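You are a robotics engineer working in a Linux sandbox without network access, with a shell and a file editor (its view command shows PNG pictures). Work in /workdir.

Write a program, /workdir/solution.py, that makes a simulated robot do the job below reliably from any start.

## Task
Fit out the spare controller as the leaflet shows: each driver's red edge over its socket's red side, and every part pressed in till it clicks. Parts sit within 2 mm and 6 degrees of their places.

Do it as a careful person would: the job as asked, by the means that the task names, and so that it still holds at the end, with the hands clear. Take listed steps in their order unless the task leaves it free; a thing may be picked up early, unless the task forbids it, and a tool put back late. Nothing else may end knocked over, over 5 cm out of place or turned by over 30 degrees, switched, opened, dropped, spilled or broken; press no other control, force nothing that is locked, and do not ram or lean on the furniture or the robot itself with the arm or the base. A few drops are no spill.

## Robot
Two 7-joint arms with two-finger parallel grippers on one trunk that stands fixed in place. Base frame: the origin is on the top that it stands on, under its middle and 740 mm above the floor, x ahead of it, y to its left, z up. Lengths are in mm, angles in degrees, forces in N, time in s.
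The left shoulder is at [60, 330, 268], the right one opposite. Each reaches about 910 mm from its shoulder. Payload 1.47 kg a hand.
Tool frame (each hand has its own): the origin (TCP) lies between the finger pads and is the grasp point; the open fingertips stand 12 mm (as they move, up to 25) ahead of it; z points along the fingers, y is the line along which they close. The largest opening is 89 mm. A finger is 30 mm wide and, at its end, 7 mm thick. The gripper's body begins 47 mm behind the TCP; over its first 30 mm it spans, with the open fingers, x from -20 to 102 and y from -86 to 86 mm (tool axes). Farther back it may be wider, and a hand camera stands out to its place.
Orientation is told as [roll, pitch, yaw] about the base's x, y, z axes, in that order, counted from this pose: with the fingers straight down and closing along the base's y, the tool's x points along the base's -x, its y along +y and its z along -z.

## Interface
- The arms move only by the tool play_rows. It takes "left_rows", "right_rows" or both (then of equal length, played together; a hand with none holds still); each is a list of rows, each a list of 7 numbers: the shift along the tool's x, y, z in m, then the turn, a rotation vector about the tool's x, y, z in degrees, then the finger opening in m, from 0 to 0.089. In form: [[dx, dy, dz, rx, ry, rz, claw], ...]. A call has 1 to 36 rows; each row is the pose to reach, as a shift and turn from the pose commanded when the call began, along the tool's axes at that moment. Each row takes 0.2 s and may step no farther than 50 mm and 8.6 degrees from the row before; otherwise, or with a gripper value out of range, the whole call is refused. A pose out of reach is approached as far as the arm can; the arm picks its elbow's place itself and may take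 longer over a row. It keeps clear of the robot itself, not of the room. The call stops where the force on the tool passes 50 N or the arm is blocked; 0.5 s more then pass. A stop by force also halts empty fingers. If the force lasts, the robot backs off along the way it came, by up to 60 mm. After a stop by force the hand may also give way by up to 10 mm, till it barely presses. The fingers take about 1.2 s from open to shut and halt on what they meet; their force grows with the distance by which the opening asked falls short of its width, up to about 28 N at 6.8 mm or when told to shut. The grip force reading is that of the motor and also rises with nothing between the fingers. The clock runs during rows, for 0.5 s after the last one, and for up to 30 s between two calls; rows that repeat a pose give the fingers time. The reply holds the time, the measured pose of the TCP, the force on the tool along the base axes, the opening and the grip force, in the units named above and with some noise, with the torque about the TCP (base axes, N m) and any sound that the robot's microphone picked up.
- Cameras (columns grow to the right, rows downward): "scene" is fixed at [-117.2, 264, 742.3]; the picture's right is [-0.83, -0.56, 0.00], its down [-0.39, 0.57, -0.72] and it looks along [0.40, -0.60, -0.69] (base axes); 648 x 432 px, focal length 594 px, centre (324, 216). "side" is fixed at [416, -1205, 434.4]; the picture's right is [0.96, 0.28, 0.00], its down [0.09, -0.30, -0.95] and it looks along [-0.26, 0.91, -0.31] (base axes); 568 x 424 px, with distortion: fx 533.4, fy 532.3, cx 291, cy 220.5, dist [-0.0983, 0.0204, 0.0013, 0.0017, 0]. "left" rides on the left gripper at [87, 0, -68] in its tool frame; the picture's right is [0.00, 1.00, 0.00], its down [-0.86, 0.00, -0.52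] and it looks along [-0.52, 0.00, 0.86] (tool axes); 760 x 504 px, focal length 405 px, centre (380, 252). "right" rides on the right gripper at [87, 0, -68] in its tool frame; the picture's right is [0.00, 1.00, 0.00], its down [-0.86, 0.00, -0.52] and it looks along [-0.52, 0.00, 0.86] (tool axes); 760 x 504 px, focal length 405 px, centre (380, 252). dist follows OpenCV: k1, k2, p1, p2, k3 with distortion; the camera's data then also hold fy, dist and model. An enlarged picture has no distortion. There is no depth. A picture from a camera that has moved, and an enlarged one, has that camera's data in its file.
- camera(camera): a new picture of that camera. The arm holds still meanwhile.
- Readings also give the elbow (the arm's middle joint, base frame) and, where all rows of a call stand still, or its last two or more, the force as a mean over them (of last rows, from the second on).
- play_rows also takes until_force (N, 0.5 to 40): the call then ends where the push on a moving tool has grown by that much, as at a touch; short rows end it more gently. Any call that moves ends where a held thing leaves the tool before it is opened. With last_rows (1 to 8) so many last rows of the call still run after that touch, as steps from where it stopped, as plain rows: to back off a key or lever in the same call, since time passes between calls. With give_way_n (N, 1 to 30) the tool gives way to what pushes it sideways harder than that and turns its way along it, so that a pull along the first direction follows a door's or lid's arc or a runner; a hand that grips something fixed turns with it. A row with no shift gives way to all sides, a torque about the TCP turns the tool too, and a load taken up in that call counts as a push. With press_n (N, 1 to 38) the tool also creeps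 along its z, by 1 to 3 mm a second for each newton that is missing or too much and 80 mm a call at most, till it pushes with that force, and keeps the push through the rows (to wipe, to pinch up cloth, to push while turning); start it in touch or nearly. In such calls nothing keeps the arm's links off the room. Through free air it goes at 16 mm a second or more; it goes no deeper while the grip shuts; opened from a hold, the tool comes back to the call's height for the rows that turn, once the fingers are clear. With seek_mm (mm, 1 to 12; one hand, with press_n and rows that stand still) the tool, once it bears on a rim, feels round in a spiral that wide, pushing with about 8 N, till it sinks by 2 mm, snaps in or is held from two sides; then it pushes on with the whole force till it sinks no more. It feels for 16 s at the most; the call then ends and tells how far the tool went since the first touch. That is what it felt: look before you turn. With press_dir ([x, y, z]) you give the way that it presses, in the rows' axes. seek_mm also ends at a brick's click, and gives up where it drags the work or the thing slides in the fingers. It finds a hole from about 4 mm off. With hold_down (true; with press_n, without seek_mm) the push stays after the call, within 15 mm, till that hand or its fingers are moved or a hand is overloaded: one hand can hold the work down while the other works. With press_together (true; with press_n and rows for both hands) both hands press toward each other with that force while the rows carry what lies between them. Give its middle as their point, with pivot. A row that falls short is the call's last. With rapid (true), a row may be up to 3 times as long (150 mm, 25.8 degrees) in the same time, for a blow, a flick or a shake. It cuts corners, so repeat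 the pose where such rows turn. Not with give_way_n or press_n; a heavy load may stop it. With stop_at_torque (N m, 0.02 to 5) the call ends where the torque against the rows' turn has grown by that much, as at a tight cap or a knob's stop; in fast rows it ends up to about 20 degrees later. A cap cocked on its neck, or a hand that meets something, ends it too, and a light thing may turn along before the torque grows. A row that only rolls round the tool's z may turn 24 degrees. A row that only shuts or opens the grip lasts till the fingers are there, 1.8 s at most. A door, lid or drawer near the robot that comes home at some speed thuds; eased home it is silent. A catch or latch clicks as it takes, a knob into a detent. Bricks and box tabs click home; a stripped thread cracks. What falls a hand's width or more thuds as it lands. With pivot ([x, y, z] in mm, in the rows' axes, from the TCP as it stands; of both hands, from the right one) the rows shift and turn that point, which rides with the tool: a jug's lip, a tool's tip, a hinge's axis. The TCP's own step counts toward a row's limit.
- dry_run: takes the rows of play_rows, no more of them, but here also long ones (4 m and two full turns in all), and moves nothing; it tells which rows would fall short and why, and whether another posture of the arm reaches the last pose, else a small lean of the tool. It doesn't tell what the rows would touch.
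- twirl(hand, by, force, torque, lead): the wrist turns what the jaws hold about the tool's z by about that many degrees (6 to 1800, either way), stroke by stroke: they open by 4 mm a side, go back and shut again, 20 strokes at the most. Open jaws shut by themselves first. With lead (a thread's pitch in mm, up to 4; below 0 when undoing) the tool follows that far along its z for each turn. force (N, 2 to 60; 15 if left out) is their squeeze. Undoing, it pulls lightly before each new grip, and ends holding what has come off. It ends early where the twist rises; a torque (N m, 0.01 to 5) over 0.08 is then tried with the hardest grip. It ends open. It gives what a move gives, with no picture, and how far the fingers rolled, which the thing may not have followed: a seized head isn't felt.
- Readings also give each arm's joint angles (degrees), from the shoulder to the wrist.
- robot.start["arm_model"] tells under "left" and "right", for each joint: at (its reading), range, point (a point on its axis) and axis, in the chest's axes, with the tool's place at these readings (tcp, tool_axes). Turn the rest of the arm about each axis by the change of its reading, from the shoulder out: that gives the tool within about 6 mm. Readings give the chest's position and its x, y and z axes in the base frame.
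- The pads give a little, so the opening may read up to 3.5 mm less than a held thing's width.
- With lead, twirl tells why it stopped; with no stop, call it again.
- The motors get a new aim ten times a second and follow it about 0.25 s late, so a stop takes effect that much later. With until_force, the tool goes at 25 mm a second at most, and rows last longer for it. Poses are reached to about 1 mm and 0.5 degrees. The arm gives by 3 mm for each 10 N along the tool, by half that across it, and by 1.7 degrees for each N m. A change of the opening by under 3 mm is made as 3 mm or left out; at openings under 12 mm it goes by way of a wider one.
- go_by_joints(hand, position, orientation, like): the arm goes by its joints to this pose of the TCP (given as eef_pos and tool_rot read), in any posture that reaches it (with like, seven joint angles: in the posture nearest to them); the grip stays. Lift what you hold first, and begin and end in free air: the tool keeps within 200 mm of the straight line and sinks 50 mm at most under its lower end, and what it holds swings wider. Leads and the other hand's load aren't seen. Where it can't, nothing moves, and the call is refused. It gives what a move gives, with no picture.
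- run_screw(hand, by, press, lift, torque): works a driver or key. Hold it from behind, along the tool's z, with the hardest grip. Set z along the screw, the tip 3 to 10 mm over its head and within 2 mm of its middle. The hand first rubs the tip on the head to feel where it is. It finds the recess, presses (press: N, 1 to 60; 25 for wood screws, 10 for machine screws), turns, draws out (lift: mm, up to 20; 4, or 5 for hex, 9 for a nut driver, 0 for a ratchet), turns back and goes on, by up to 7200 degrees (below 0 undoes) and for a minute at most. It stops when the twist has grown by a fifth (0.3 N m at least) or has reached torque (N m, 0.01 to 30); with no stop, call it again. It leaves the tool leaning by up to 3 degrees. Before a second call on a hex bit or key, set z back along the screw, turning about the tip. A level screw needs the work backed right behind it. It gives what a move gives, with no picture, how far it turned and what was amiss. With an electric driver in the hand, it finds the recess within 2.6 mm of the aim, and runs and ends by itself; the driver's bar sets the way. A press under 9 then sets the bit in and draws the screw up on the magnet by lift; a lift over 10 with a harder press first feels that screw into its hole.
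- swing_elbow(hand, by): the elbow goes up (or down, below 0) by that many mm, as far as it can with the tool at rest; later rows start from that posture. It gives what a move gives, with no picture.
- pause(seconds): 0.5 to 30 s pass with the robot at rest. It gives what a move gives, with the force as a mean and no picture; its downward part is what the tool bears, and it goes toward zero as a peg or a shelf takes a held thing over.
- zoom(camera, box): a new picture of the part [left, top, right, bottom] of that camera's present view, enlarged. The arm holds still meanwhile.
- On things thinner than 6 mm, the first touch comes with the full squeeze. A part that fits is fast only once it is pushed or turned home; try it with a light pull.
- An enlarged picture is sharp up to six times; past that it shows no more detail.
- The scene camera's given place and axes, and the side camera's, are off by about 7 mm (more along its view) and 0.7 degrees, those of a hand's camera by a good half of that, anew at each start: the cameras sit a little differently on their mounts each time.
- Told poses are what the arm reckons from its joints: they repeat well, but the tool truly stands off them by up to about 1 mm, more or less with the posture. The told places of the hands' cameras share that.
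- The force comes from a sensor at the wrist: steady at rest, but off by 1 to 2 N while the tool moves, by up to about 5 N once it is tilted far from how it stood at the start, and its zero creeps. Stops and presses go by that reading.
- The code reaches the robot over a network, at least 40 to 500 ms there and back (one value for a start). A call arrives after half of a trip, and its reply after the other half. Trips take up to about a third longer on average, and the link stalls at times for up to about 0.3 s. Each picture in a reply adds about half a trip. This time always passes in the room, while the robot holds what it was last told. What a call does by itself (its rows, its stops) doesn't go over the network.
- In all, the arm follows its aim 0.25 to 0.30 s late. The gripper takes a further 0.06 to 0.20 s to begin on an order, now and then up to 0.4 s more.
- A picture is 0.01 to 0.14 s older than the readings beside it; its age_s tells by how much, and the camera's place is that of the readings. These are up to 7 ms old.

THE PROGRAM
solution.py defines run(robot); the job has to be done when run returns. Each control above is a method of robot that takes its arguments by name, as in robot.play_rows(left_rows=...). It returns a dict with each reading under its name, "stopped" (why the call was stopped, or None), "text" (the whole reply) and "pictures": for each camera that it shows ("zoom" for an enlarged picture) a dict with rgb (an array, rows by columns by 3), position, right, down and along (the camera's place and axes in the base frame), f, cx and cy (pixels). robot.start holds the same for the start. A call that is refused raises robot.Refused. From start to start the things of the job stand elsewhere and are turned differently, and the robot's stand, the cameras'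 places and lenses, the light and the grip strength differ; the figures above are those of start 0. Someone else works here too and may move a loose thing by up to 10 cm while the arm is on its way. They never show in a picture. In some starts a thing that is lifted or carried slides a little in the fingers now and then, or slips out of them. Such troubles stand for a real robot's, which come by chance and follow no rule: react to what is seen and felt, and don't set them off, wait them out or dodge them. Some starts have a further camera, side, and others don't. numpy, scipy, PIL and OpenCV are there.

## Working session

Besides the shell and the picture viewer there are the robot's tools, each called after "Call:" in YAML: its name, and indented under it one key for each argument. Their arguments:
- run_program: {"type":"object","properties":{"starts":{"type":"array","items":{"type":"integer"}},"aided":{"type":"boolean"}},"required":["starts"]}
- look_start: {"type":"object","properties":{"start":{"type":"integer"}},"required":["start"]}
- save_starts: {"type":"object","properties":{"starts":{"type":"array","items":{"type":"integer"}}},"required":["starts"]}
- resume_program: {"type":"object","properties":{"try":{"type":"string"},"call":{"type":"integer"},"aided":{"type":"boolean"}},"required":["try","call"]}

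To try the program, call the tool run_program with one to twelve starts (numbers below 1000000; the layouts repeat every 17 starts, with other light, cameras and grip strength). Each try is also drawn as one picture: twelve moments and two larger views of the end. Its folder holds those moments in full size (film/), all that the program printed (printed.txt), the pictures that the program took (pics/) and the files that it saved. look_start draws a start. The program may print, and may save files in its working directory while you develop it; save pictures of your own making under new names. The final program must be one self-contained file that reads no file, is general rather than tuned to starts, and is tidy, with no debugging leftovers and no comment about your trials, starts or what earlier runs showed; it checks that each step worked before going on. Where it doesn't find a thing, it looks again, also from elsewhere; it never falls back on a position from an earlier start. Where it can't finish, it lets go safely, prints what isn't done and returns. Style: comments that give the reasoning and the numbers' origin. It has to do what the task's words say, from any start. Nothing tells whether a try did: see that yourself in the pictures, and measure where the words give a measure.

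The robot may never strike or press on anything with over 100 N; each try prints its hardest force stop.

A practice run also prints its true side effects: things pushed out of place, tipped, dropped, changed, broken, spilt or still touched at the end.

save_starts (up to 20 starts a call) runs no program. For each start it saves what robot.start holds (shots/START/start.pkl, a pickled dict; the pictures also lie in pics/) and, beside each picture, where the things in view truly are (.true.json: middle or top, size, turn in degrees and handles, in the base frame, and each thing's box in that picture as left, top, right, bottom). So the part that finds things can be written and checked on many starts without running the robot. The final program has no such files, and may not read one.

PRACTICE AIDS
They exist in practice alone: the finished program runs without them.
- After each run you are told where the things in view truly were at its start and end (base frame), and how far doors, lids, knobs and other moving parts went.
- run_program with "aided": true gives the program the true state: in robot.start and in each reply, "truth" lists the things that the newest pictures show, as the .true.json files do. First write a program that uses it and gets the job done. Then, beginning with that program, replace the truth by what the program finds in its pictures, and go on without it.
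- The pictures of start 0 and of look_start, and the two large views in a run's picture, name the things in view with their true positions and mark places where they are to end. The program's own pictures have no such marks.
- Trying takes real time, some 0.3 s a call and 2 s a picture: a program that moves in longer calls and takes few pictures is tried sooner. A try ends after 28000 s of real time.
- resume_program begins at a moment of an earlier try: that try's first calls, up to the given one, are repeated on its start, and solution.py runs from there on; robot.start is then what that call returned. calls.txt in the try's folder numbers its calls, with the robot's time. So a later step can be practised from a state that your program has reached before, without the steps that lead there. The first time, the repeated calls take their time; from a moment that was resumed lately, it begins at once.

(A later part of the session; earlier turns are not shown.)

Call:
run_program:
  starts: [28,30,31,32,34,42]

```text
start 28: the program ran to its end; ended at 1021 s after 748 calls; force stops 0; side effects: none; picture: runs/032_start28/film.png
truly, at the start (base frame, mm): blue stepper driver middle [237.0, -239.0, 16.0], turned -103.0 degrees; blue stepper driver middle [299.0, -202.0, 16.0], turned -103.0 degrees; blue stepper driver middle [338.0, -262.0, 16.0], turned -103.0 degrees; gold stepper driver middle [287.0, -251.0, 16.0], turned -103.0 degrees; gold stepper driver middle [248.0, -190.0, 16.0], turned -103.0 degrees; red fuse middle [343.0, -569.0, 15.0], turned -73.0 degrees; blue fuse middle [255.0, -596.0, 15.0], turned -73.0 degrees; yellow fuse middle [299.0, -582.0, 15.0], turned -73.0 degrees; bed relay middle [387.0, -555.0, 22.0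], turned -73.0 degrees; fan bridge middle [353.0, -401.0, 22.0], turned -94.0 degrees; carriage leaflet middle [549.0, 88.0, 133.0], turned -90.0 degrees; thumb nut middle [266.0, 60.0, 41.0], turned -90.0 degrees; carriage wheel middle [266.0, 60.0, 19.0], turned -90.0 degrees; thumb nut middle [266.0, 116.0, 41.0], turned -90.0 degrees; front plate middle [236.0, 88.0, 38.0], turned -90.0 degrees; carriage wheel middle [230.0, -112.0, 17.0], turned -90.0 degrees
truly, at the end (base frame, mm): blue stepper driver middle [277.0, -405.0, 26.0], turned -90.0 degrees; blue stepper driver middle [277.0, -347.0, 26.0], turned -90.0 degrees; blue stepper driver middle [277.0, -376.0, 26.0], turned -90.0 degrees; gold stepper driver middle [277.0, -463.0, 26.0], turned -90.0 degrees; gold stepper driver middle [277.0, -434.0, 26.0], turned -90.0 degrees; red fuse middle [221.0, -343.0, 24.0], turned -90.0 degrees; blue fuse middle [221.0, -381.0, 24.0], turned 90.0 degrees; yellow fuse middle [221.0, -419.0, 24.0], turned -90.0 degrees; bed relay middle [221.0, -459.0, 30.0], turned -90.0 degrees; fan bridge middle [277.0, -405.0, 36.0], turned -90.0 degrees; carriage leaflet middle [549.0, 88.0, 133.0], turned -90.0 degrees; thumb nut middle [266.0, 60.0, 41.0], turned -90.0 degrees; carriage wheel middle [266.0, 60.0, 19.0], turned -90.0 degrees; thumb nut middle [266.0, 116.0, 41.0], turned -90.0 degrees; front plate middle [236.0, 88.0, 38.0], turned -90.0 degrees; carriage wheel middle [230.0, -112.0, 17.0], turned -90.0 degrees
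blue driver in socket X: it slipped out of the fingers
blue fuse in the 15 A holder: it slipped out of the fingers
blue fuse in the 15 A holder: the fingers did not close on it
blue fuse in the 15 A holder: the fingers did not close on it
relay in its socket: it slipped out of the fingers
All ten parts are pressed home.

start 30: the program ran to its end; ended at 680 s after 493 calls; force stops 0; side effects: none; picture: runs/032_start30/film.png
truly, at the start (base frame, mm): blue stepper driver middle [266.0, -244.0, 16.0], turned -98.0 degrees; blue stepper driver middle [325.0, -202.0, 16.0], turned -98.0 degrees; blue stepper driver middle [369.0, -259.0, 16.0], turned -98.0 degrees; gold stepper driver middle [318.0, -251.0, 16.0], turned -98.0 degrees; gold stepper driver middle [273.0, -194.0, 16.0], turned -98.0 degrees; red fuse middle [280.0, -589.0, 15.0], turned -109.0 degrees; blue fuse middle [193.0, -559.0, 15.0], turned -109.0 degrees; yellow fuse middle [236.0, -574.0, 15.0], turned -109.0 degrees; bed relay middle [323.0, -604.0, 22.0], turned -109.0 degrees; fan bridge middle [377.0, -396.0, 22.0], turned -77.0 degrees; carriage leaflet middle [549.0, 88.0, 133.0], turned -90.0 degrees; thumb nut middle [266.0, 60.0, 41.0], turned -90.0 degrees; thumb nut middle [266.0, 116.0, 41.0], turned -90.0 degrees; carriage wheel middle [266.0, 60.0, 19.0], turned -90.0 degrees; front plate middle [236.0, 88.0, 38.0], turned -90.0 degrees; fuse stand middle [258.0, -582.0, 7.0], turned -109.0 degrees
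truly, at the end (base frame, mm): blue stepper driver middle [277.0, -405.0, 26.0], turned -90.0 degrees; blue stepper driver middle [277.0, -347.0, 26.0], turned -90.0 degrees; blue stepper driver middle [277.0, -376.0, 26.0], turned -90.0 degrees; gold stepper driver middle [277.0, -463.0, 26.0], turned -90.0 degrees; gold stepper driver middle [277.0, -434.0, 26.0], turned -90.0 degrees; red fuse middle [221.0, -343.0, 24.0], turned -90.0 degrees; blue fuse middle [210.0, -436.0, 14.0], turned 72.0 degrees; yellow fuse middle [236.0, -574.0, 15.0], turned -109.0 degrees; bed relay middle [323.0, -604.0, 22.0], turned -109.0 degrees; fan bridge middle [378.0, -396.0, 22.0], turned -78.0 degrees; carriage leaflet middle [549.0, 88.0, 133.0], turned -90.0 degrees; thumb nut middle [266.0, 60.0, 41.0], turned -90.0 degrees; antistatic mat middle [321.0, -227.0, 2.0], turned -98.0 degrees; thumb nut middle [266.0, 116.0, 41.0], turned -90.0 degrees; carriage wheel middle [266.0, 60.0, 19.0], turned -90.0 degrees; front plate middle [236.0, 88.0, 38.0], turned -90.0 degrees
blue driver in socket Y: it slipped out of the fingers
blue fuse in the 15 A holder: it slipped out of the fingers
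blue fuse in the 15 A holder: the fingers find no room round it
blue fuse in the 15 A holder: the fingers find no room round it
blue fuse in the 15 A holder: the fingers find no room round it
blue fuse in the 15 A holder: the fingers find no room round it
blue fuse in the 15 A holder: the fingers find no room round it
blue fuse in the 15 A holder: the fingers find no room round it
blue fuse in the 15 A holder: the fingers find no room round it
blue fuse in the 15 A holder: the fingers find no room round it
blue fuse in the 15 A holder: the fingers find no room round it
Not done: blue fuse in the 15 A holder, yellow fuse in the 20 A holder, relay in its socket, fan bridge in its posts

start 31: the program ran to its end; ended at 639 s after 462 calls; force stops 0; side effects: none; picture: runs/032_start31/film.png
truly, at the start (base frame, mm): blue stepper driver middle [141.0, -159.0, 16.0], turned -82.0 degrees; blue stepper driver middle [185.0, -103.0, 16.0], turned -82.0 degrees; blue stepper driver middle [244.0, -145.0, 16.0], turned -82.0 degrees; gold stepper driver middle [192.0, -152.0, 16.0], turned -82.0 degrees; gold stepper driver middle [133.0, -110.0, 16.0], turned -82.0 degrees; red fuse middle [283.0, -516.0, 15.0], turned -115.0 degrees; blue fuse middle [199.0, -478.0, 15.0], turned -115.0 degrees; yellow fuse middle [241.0, -497.0, 15.0], turned -115.0 degrees; bed relay middle [324.0, -536.0, 22.0], turned -115.0 degrees; fan bridge middle [352.0, -299.0, 22.0], turned -92.0 degrees; carriage wheel middle [230.0, -12.0, 17.0], turned -90.0 degrees; wheel stand middle [230.0, -12.0, 9.0], turned -90.0 degrees; fuse stand middle [262.0, -507.0, 7.0], turned -115.0 degrees; carriage leaflet middle [549.0, 188.0, 133.0], turned -90.0 degrees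; thumb nut middle [266.0, 160.0, 41.0], turned -90.0 degrees; antistatic mat middle [188.0, -127.0, 2.0], turned -82.0 degrees
truly, at the end (base frame, mm): blue stepper driver middle [277.0, -305.0, 26.0], turned -90.0 degrees; blue stepper driver middle [277.0, -276.0, 26.0], turned -90.0 degrees; blue stepper driver middle [277.0, -247.0, 26.0], turned -90.0 degrees; gold stepper driver middle [140.0, -309.0, 7.0], turned -44.0 degrees; gold stepper driver middle [133.0, -110.0, 16.0], turned -82.0 degrees; red fuse middle [283.0, -516.0, 15.0], turned -115.0 degrees; blue fuse middle [199.0, -478.0, 15.0], turned -115.0 degrees; yellow fuse middle [241.0, -497.0, 15.0], turned -115.0 degrees; bed relay middle [324.0, -536.0, 22.0], turned -115.0 degrees; fan bridge middle [352.0, -299.0, 22.0], turned -92.0 degrees; carriage wheel middle [230.0, -12.0, 17.0], turned -90.0 degrees; fuse stand middle [262.0, -507.0, 7.0], turned -115.0 degrees; wheel stand middle [230.0, -12.0, 9.0], turned -90.0 degrees; controller leaflet middle [558.0, -316.0, 133.0], turned -74.0 degrees; carriage leaflet middle [549.0, 188.0, 133.0], turned -90.0 degrees; thumb nut middle [266.0, 160.0, 41.0], turned -90.0 degrees
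gold driver in socket E1: it slipped out of the fingers
gold driver in socket E1: it is not found
gold driver in socket E1: it is not found
gold driver in socket E1: it is not found
gold driver in socket E1: it is not found
gold driver in socket E1: it is not found
gold driver in socket E1: it is not found
gold driver in socket E1: it is not found
gold driver in socket E1: it is not found
gold driver in socket E1: it is not found
Not done: gold driver in socket E1, gold driver in socket E2, red fuse in the 10 A holder, blue fuse in the 15 A holder, yellow fuse in the 20 A holder, relay in its socket, fan bridge in its posts

start 32: the program ran to its end; ended at 536 s after 435 calls; force stops 0; side effects: none; picture: runs/032_start32/film.png
truly, at the start (base frame, mm): blue stepper driver middle [177.0, -263.0, 16.0], turned -97.0 degrees; blue stepper driver middle [235.0, -219.0, 16.0], turned -97.0 degrees; blue stepper driver middle [280.0, -275.0, 16.0], turned -97.0 degrees; gold stepper driver middle [229.0, -269.0, 16.0], turned -97.0 degrees; gold stepper driver middle [183.0, -213.0, 16.0], turned -97.0 degrees; red fuse middle [202.0, -612.0, 15.0], turned -98.0 degrees; blue fuse middle [111.0, -598.0, 15.0], turned -98.0 degrees; yellow fuse middle [157.0, -605.0, 15.0], turned -98.0 degrees; bed relay middle [248.0, -618.0, 22.0], turned -98.0 degrees; fan bridge middle [347.0, -493.0, 22.0], turned -107.0 degrees; carriage leaflet middle [549.0, 88.0, 133.0], turned -90.0 degrees; fuse stand middle [180.0, -608.0, 7.0], turned -98.0 degrees; thumb nut middle [266.0, 60.0, 41.0], turned -90.0 degrees; carriage wheel middle [266.0, 60.0, 19.0], turned -90.0 degrees; thumb nut middle [266.0, 116.0, 41.0], turned -90.0 degrees; front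 plate middle [236.0, 88.0, 38.0], turned -90.0 degrees
truly, at the end (base frame, mm): blue stepper driver middle [277.0, -376.0, 26.0], turned -90.0 degrees; blue stepper driver middle [277.0, -347.0, 26.0], turned -90.0 degrees; blue stepper driver middle [277.0, -405.0, 26.0], turned -90.0 degrees; gold stepper driver middle [299.0, -588.0, 7.0], turned -167.0 degrees; gold stepper driver middle [277.0, -434.0, 26.0], turned -90.0 degrees; red fuse middle [202.0, -612.0, 15.0], turned -98.0 degrees; blue fuse middle [111.0, -598.0, 15.0], turned -98.0 degrees; yellow fuse middle [157.0, -605.0, 15.0], turned -98.0 degrees; bed relay middle [248.0, -618.0, 22.0], turned -98.0 degrees; fan bridge middle [347.0, -493.0, 22.0], turned -107.0 degrees; carriage leaflet middle [549.0, 88.0, 133.0], turned -90.0 degrees; antistatic mat middle [232.0, -244.0, 2.0], turned -97.0 degrees; thumb nut middle [266.0, 60.0, 41.0], turned -90.0 degrees; carriage wheel middle [266.0, 60.0, 19.0], turned -90.0 degrees; thumb nut middle [266.0, 116.0, 41.0], turned -90.0 degrees; front plate middle [236.0, 88.0, 38.0], turned -90.0 degrees
gold driver in socket E2: it slipped out of the fingers
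gold driver in socket E2: it is not found
gold driver in socket E2: it is not found
gold driver in socket E2: it is not found
gold driver in socket E2: it is not found
gold driver in socket E2: it is not found
gold driver in socket E2: it is not found
gold driver in socket E2: it is not found
gold driver in socket E2: it is not found
gold driver in socket E2: it is not found
Not done: gold driver in socket E2, red fuse in the 10 A holder, blue fuse in the 15 A holder, yellow fuse in the 20 A holder, relay in its socket, fan bridge in its posts

start 34: the program ran to its end; ended at 939 s after 620 calls; force stops 0; side effects: none; picture: runs/032_start34/film.png
truly, at the start (base frame, mm): blue stepper driver middle [137.0, -131.0, 16.0], turned -90.0 degrees; blue stepper driver middle [188.0, -81.0, 16.0], turned -90.0 degrees; blue stepper driver middle [241.0, -130.0, 16.0], turned -90.0 degrees; gold stepper driver middle [189.0, -131.0, 16.0], turned -90.0 degrees; gold stepper driver middle [136.0, -81.0, 16.0], turned -90.0 degrees; red fuse middle [282.0, -473.0, 15.0], turned -108.0 degrees; blue fuse middle [195.0, -444.0, 15.0], turned -108.0 degrees; yellow fuse middle [239.0, -458.0, 15.0], turned -108.0 degrees; bed relay middle [326.0, -487.0, 22.0], turned -108.0 degrees; fan bridge middle [391.0, -396.0, 22.0], turned -91.0 degrees; carriage leaflet middle [549.0, 188.0, 133.0], turned -90.0 degrees; carriage wheel middle [230.0, -12.0, 17.0], turned -90.0 degrees; thumb nut middle [266.0, 160.0, 41.0], turned -90.0 degrees; wheel stand middle [230.0, -12.0, 9.0], turned -90.0 degrees; carriage wheel middle [266.0, 160.0, 19.0], turned -90.0 degrees; thumb nut middle [266.0, 216.0, 41.0], turned -90.0 degrees
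truly, at the end (base frame, mm): blue stepper driver middle [277.0, -305.0, 26.0], turned -90.0 degrees; blue stepper driver middle [277.0, -247.0, 26.0], turned -91.0 degrees; blue stepper driver middle [277.0, -276.0, 26.0], turned -90.0 degrees; gold stepper driver middle [277.0, -334.0, 26.0], turned -90.0 degrees; gold stepper driver middle [277.0, -363.0, 26.0], turned -90.0 degrees; red fuse middle [221.0, -243.0, 24.0], turned -90.0 degrees; blue fuse middle [221.0, -281.0, 24.0], turned -90.0 degrees; yellow fuse middle [221.0, -319.0, 24.0], turned -90.0 degrees; bed relay middle [221.0, -359.0, 30.0], turned -90.0 degrees; fan bridge middle [277.0, -305.0, 36.0], turned 90.0 degrees; carriage leaflet middle [549.0, 188.0, 133.0], turned -90.0 degrees; fuse stand middle [261.0, -466.0, 7.0], turned -108.0 degrees; carriage wheel middle [230.0, -12.0, 17.0], turned -90.0 degrees; controller leaflet middle [576.0, -372.0, 133.0], turned -92.0 degrees; thumb nut middle [266.0, 160.0, 41.0], turned -90.0 degrees; antistatic mat middle [188.0, -105.0, 2.0], turned -90.0 degrees
blue driver in socket Y: it slipped out of the fingers
red fuse in the 10 A holder: it slipped out of the fingers
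fan bridge in its posts: it slipped out of the fingers
All ten parts are pressed home.

start 42: the program ran to its end; ended at 1386 s after 856 calls; force stops 0; side effects: none; picture: runs/032_start42/film.png
truly, at the start (base frame, mm): blue stepper driver middle [139.0, -252.0, 16.0], turned -98.0 degrees; blue stepper driver middle [197.0, -209.0, 16.0], turned -98.0 degrees; blue stepper driver middle [242.0, -266.0, 16.0], turned -98.0 degrees; gold stepper driver middle [190.0, -259.0, 16.0], turned -98.0 degrees; gold stepper driver middle [146.0, -202.0, 16.0], turned -98.0 degrees; red fuse middle [182.0, -569.0, 15.0], turned -80.0 degrees; blue fuse middle [91.0, -585.0, 15.0], turned -80.0 degrees; yellow fuse middle [137.0, -577.0, 15.0], turned -80.0 degrees; bed relay middle [227.0, -561.0, 22.0], turned -80.0 degrees; fan bridge middle [383.0, -342.0, 22.0], turned -117.0 degrees; carriage leaflet middle [549.0, 88.0, 133.0], turned -90.0 degrees; thumb nut middle [266.0, 60.0, 41.0], turned -90.0 degrees; carriage wheel middle [266.0, 60.0, 19.0], turned -90.0 degrees; carriage wheel middle [230.0, -112.0, 17.0], turned -90.0 degrees; thumb nut middle [266.0, 116.0, 41.0], turned -90.0 degrees; front plate middle [236.0, 88.0, 38.0], turned -90.0 degrees
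truly, at the end (base frame, mm): blue stepper driver middle [277.0, -376.0, 26.0], turned -90.0 degrees; blue stepper driver middle [277.0, -347.0, 26.0], turned -90.0 degrees; blue stepper driver middle [277.0, -405.0, 26.0], turned -90.0 degrees; gold stepper driver middle [277.0, -463.0, 26.0], turned -90.0 degrees; gold stepper driver middle [277.0, -434.0, 26.0], turned -90.0 degrees; red fuse middle [221.0, -343.0, 24.0], turned -90.0 degrees; blue fuse middle [221.0, -381.0, 24.0], turned 90.0 degrees; yellow fuse middle [221.0, -419.0, 24.0], turned -90.0 degrees; bed relay middle [221.0, -459.0, 30.0], turned 90.0 degrees; fan bridge middle [277.0, -405.0, 36.0], turned -90.0 degrees; carriage leaflet middle [549.0, 88.0, 133.0], turned -90.0 degrees; thumb nut middle [266.0, 60.0, 41.0], turned -90.0 degrees; carriage wheel middle [266.0, 60.0, 19.0], turned -90.0 degrees; carriage wheel middle [230.0, -112.0, 17.0], turned -90.0 degrees; thumb nut middle [266.0, 116.0, 41.0], turned -90.0 degrees; front plate middle [236.0, 88.0, 38.0], turned -90.0 degrees
blue driver in socket Z: it slipped out of the fingers
blue fuse in the 15 A holder: it slipped out of the fingers
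yellow fuse in the 20 A holder: it slipped out of the fingers
yellow fuse in the 20 A holder: it is not seen in the fingers
relay in its socket: it slipped out of the fingers
All ten parts are pressed home.
```

```bash
cd /workdir && wc -l src/* && ls runs | tail -20
```

```text
   68 src/10_geometry.py
   81 src/20_shapes.py
   67 src/25_models.py
  216 src/30_fitting.py
  286 src/40_hand.py
   71 src/50_parts.py
  137 src/60_search.py
  119 src/62_fallen.py
  134 src/64_grips.py
  549 src/70_job.py
 1728 total
030_start18
030_start20
030_start24
030_start27
030_start29
030_start33
031_start19
031_start21
031_start22
031_start23
031_start24
031_start25
031_start26
031_start27
032_start28
032_start30
032_start31
032_start32
032_start34
032_start42
```

```bash
cd /workdir && cat src/10_geometry.py src/20_shapes.py src/25_models.py
```

```text
import contextlib
import itertools

import cv2
import numpy as np
from scipy.optimize import least_squares
from scipy.spatial.transform import Rotation

# ---------------------------------------------------------------- geometry
# Poses are 4 x 4 matrices in the base frame; lengths are mm, angles degrees.

TOOL_DOWN = np.diag([-1.0, 1.0, -1.0])  # the tool's axes at roll = pitch = yaw = 0


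def pose(position=(0, 0, 0), rotation=np.eye(3)):
    matrix = np.eye(4)
    matrix[:3, :3], matrix[:3, 3] = rotation, position
    return matrix


def turn(x=0.0, y=0.0, z=0.0):
    """Rotation matrix of a rotation vector."""
    return Rotation.from_rotvec([x, y, z], degrees=True).as_matrix()


def turn_of(rotation):
    return Rotation.from_matrix(rotation[:3, :3]).as_rotvec(degrees=True)


def nudge(six):
    """Pose of a shift and a rotation vector."""
    return pose(six[:3], turn(*six[3:6]))


def inverse(matrix):
    return pose(-matrix[:3, :3].T @ matrix[:3, 3], matrix[:3, :3].T)


def apply(matrix, points):
    return np.asarray(points, float) @ matrix[:3, :3].T + matrix[:3, 3]


def shifted(matrix, by):
    return pose(matrix[:3, 3] + by, matrix[:3, :3])


def tool_pose(position, rpy):
    return pose(position, Rotation.from_euler("xyz", rpy, degrees=True).as_matrix() @ TOOL_DOWN)


def tool_rpy(matrix):
    return Rotation.from_matrix(matrix[:3, :3] @ TOOL_DOWN).as_euler("xyz", degrees=True)


def yaw_of(matrix):
    """Heading of a pose's y axis, counted from the base's y."""
    return np.degrees(np.arctan2(-matrix[0, 1], matrix[1, 1]))


def wrap(angle, period=360.0):
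    return (angle + period / 2) % period - period / 2


def gap(a, b):
    """Distance and angle between two poses."""
    return np.linalg.norm(a[:3, 3] - b[:3, 3]), np.linalg.norm(turn_of(a[:3, :3].T @ b[:3, :3]))


# ---------------------------------------------------------------- shapes
# Every thing is a set of boxes, measured from close pictures of it.

PAINT = {  # rough RGB of an upward face; only the direction of a difference is used
    "red": (205, 45, 40), "blue": (35, 95, 200), "gold": (205, 140, 35), "yellow": (220, 180, 30),
    "orange": (230, 120, 40), "white": (225, 220, 205), "cream": (200, 192, 160),
    "black": (55, 53, 52), "hole": (14, 12, 12), "green": (45, 100, 60), "grey": (135, 133, 138),
    "brass": (215, 140, 60), "steel": (np.nan,) * 3, "pink": (220, 150, 155),
    "stand": (200, 192, 188), "finger": (36, 34, 32),
}
SIDE_SHADE = 0.6  # light comes from above, so upright faces are darker


def box(paint, x, y, z, at=(0, 0), radius=0.0):
    """A box of width x and y about `at`, spanning the heights z, its edges rounded by `radius`."""
    return (at[0] - x / 2, at[1] - y / 2, z[0]), (at[0] + x / 2, at[1] + y / 2, z[1]), paint, radius


def opening(x, y, z, at):
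    """A hole in a top face, as a dark film on it."""
    return box("hole", x, y, (z, z + 0.01), at)


class Shape:
    """Boxes in a thing's own frame, with sample points along their edges."""

    def __init__(self, boxes, spacing=1.0):
        self.low = np.array([b[0] for b in boxes], float)
        self.high = np.array([b[1] for b in boxes], float)
        self.paints = np.array([b[2] for b in boxes])
        self.colours = np.array([PAINT[b[2]] for b in boxes], float)
        self.radii = np.array([b[3] for b in boxes], float)
        rows = []
        for index, size in enumerate(self.high - self.low):
            for axis in np.flatnonzero(size > 0.3):
                straight = size[axis] - 2 * self.radii[index]
                count = int(np.clip(round(straight / spacing), 1, 24))
                others = [a for a in range(3) if a != axis]
                for corner in itertools.product(*[(0, 1) if size[a] > 0.3 else (1,) for a in others]):
                    for step in range(count):
                        share = np.zeros(3)
                        share[others] = corner
                        share[axis] = (self.radii[index] + (step + 0.5) * straight / count) / size[axis]
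                        rows.append((index, axis, straight / count / 2, *share))
        rows = np.array(rows)
        self.owner, self.half, self.share = rows[:, 0].astype(int), rows[:, 2], rows[:, 3:]
        self.tangents = np.eye(3)[rows[:, 1].astype(int)]
        self.points = self.low[self.owner] + self.share * (self.high - self.low)[self.owner]
        self.box_corners = np.array([list(itertools.product(*zip(*ends))) for ends in zip(self.low, self.high)])
        self.corners = np.array(list(itertools.product(*zip(self.low.min(0), self.high.max(0)))))
        self.middle = self.corners.mean(0)

    def seen_from(self, eye, index):
        """Where these samples appear: a rounded edge shows inside its sharp one, by how much depends on the view."""
        tangents, points = self.tangents[index], self.points[index]
        outward, to_eye = (2 * self.share[index] - 1) * (1 - tangents), eye - points
        grazing = np.cross(tangents, to_eye)
        grazing *= np.sign((grazing * outward).sum(1, keepdims=True)) / np.linalg.norm(grazing, axis=1, keepdims=True)
        outline = (outward * to_eye > 0).sum(1, keepdims=True) == 1
        return points + self.radii[self.owner[index], None] * (np.where(outline, grazing, outward / 2 ** 0.5) - outward)

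    def cast(self, place, origin, rays):
        """Where rays first meet the shape: distance (inf for a miss), box and the face's normal."""
        start = apply(inverse(place), origin)
        local = rays @ place[:3, :3]
        local = np.where(np.abs(local) < 1e-9, 1e-9, local)
        enter = np.full((len(rays), len(self.low)), -np.inf)
        leave = -enter
        axis = np.zeros(enter.shape, int)
        for a in range(3):
            one = (self.low[:, a] - start[a]) / local[:, a:a + 1]
            two = (self.high[:, a] - start[a]) / local[:, a:a + 1]
            near = np.minimum(one, two)
            axis[near > enter] = a
            enter, leave = np.maximum(enter, near), np.minimum(leave, np.maximum(one, two))
        enter[(enter > leave) | (enter < 0)] = np.inf
        first = enter.argmin(1)
        each = np.arange(len(rays))
        return enter[each, first], first, place[:3, :3].T[axis[each, first]]


SOCKET_PITCH = 29.0
PIN_ROWS, PIN_PITCH = 6.35, 2.4
BOARD_LEVEL = 20.0  # the sockets' tops above the table


def board_boxes():
    """Origin: the top of the middle driver socket; y runs toward socket X, the red sides' way."""
    pcb = -8.45
    boxes = [box("green", 114, 150, (pcb - 0.01, pcb), (-28, 0))]
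    for y in np.arange(-2, 3) * SOCKET_PITCH:
        boxes.append(box("black", 24.9, 6.1, (pcb, 0), (0, y)))
        for side, paint in ((1, "red"), (-1, "black")):
            boxes.append(box(paint, 24.9, 6.65, (pcb, 0), (0, y + side * PIN_ROWS)))
            boxes += [opening(1.53, 1.82, 0, (x, y + side * PIN_ROWS)) for x in (np.arange(8) - 3.5) * PIN_PITCH]
    for y in (62, 24, -14):
        boxes.append(box("black", 9.1, 23, (pcb, 0.5), (-56, y)))
        boxes += [opening(2.1, 6.3, 0.5, (-56, y + side * 4.65)) for side in (-1, 1)]
    boxes.append(box("cream", 19.1, 24.1, (pcb, 0.5), (-56, -54)))
    for side in (-1, 1):
        boxes.append(opening(7.5, 2.1, 0.5, (-56, -54 + side * 6)))
        boxes.append(box("grey", 29, 13.1, (-14, 0.5), (0, side * 86)))
        boxes.append(opening(21.6, 5.6, 0.5, (0, side * 86)))
    return boxes


def tray_boxes():
    """What else of the controller stands in a finger's way, in the board's frame; good to 2 mm."""
    boxes = [box("grey", 122, 196, (-20, -10), (-28, 0)), box("black", 13, 13, (-8.45, -7), (-34, 0))]
    for side in (-1, 1):
        boxes += [box("grey", 3, 196, (-14, -6), (-28 + side * 61, 0)), box("grey", 16, 18, (-20, -15), (-71, side * 106))]
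    return boxes + [box("steel", 6.5, 6.5, (-8.45, -1), (21, y)) for y in np.arange(-2, 3) * SOCKET_PITCH]


def pedestal_boxes():
    """The piece of the stand that bears one fuse or the relay, in that part's frame."""
    return [box("stand", 48, 46, (-12.7, -8.7)), box("stand", 14, 25, (-8.7, 0))]


# A loose part's origin is the middle of the face it sits on when home; its axes are then the board's.

def driver_boxes(paint):
    boxes = [box("white", 20.4, 13, (2.5, 4.05), (0, -1.35)), box("red", 20.4, 2.7, (2.5, 4.05), (0, 6.5)),
             box(paint, 14.9, 9.9, (4.05, 6.0))]
    boxes += [box(paint, 1.04, 9.9, (6.0, 16.85), (x, 0)) for x in np.linspace(-6.93, 6.93, 6)]
    for side, header in ((1, "red"), (-1, "black")):
        boxes.append(box(header, 20.1, 2.94, (0, 2.5), (0, side * PIN_ROWS)))
        boxes += [box("brass", 0.68, 0.68, (-6.05, 0), (x, side * PIN_ROWS)) for x in (np.arange(8) - 3.5) * PIN_PITCH]
    return boxes


def fuse_boxes(paint):
    boxes = [box(paint, 4.24, 18.66, (0, 10.65), radius=0.5), box(paint, 5.38, 19.24, (10.65, 12.45), radius=0.3)]
    return boxes + [box("steel", 0.8, 5.2, (-6.5, 0), (0, side * 4.65)) for side in (-1, 1)]


def relay_boxes():
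    boxes = [box("black", 15.73, 21.76, (0.15, 24.9), radius=0.85)]
    return boxes + [box("brass", 6.3, 0.8, (-7.3, 0.15), (0, side * 6)) for side in (-1, 1)]


def bridge_boxes():
    boxes = [box("orange", 42, 184, (22, 24.8)), box("black", 40, 40, (24.8, 36.75))]
    for side in (-1, 1):
        boxes += [box("orange", 27.8, 6.8, (0, 22), (0, side * 86)), box("orange", 19.8, 4.8, (-7, 0), (0, side * 86))]
    return boxes
```

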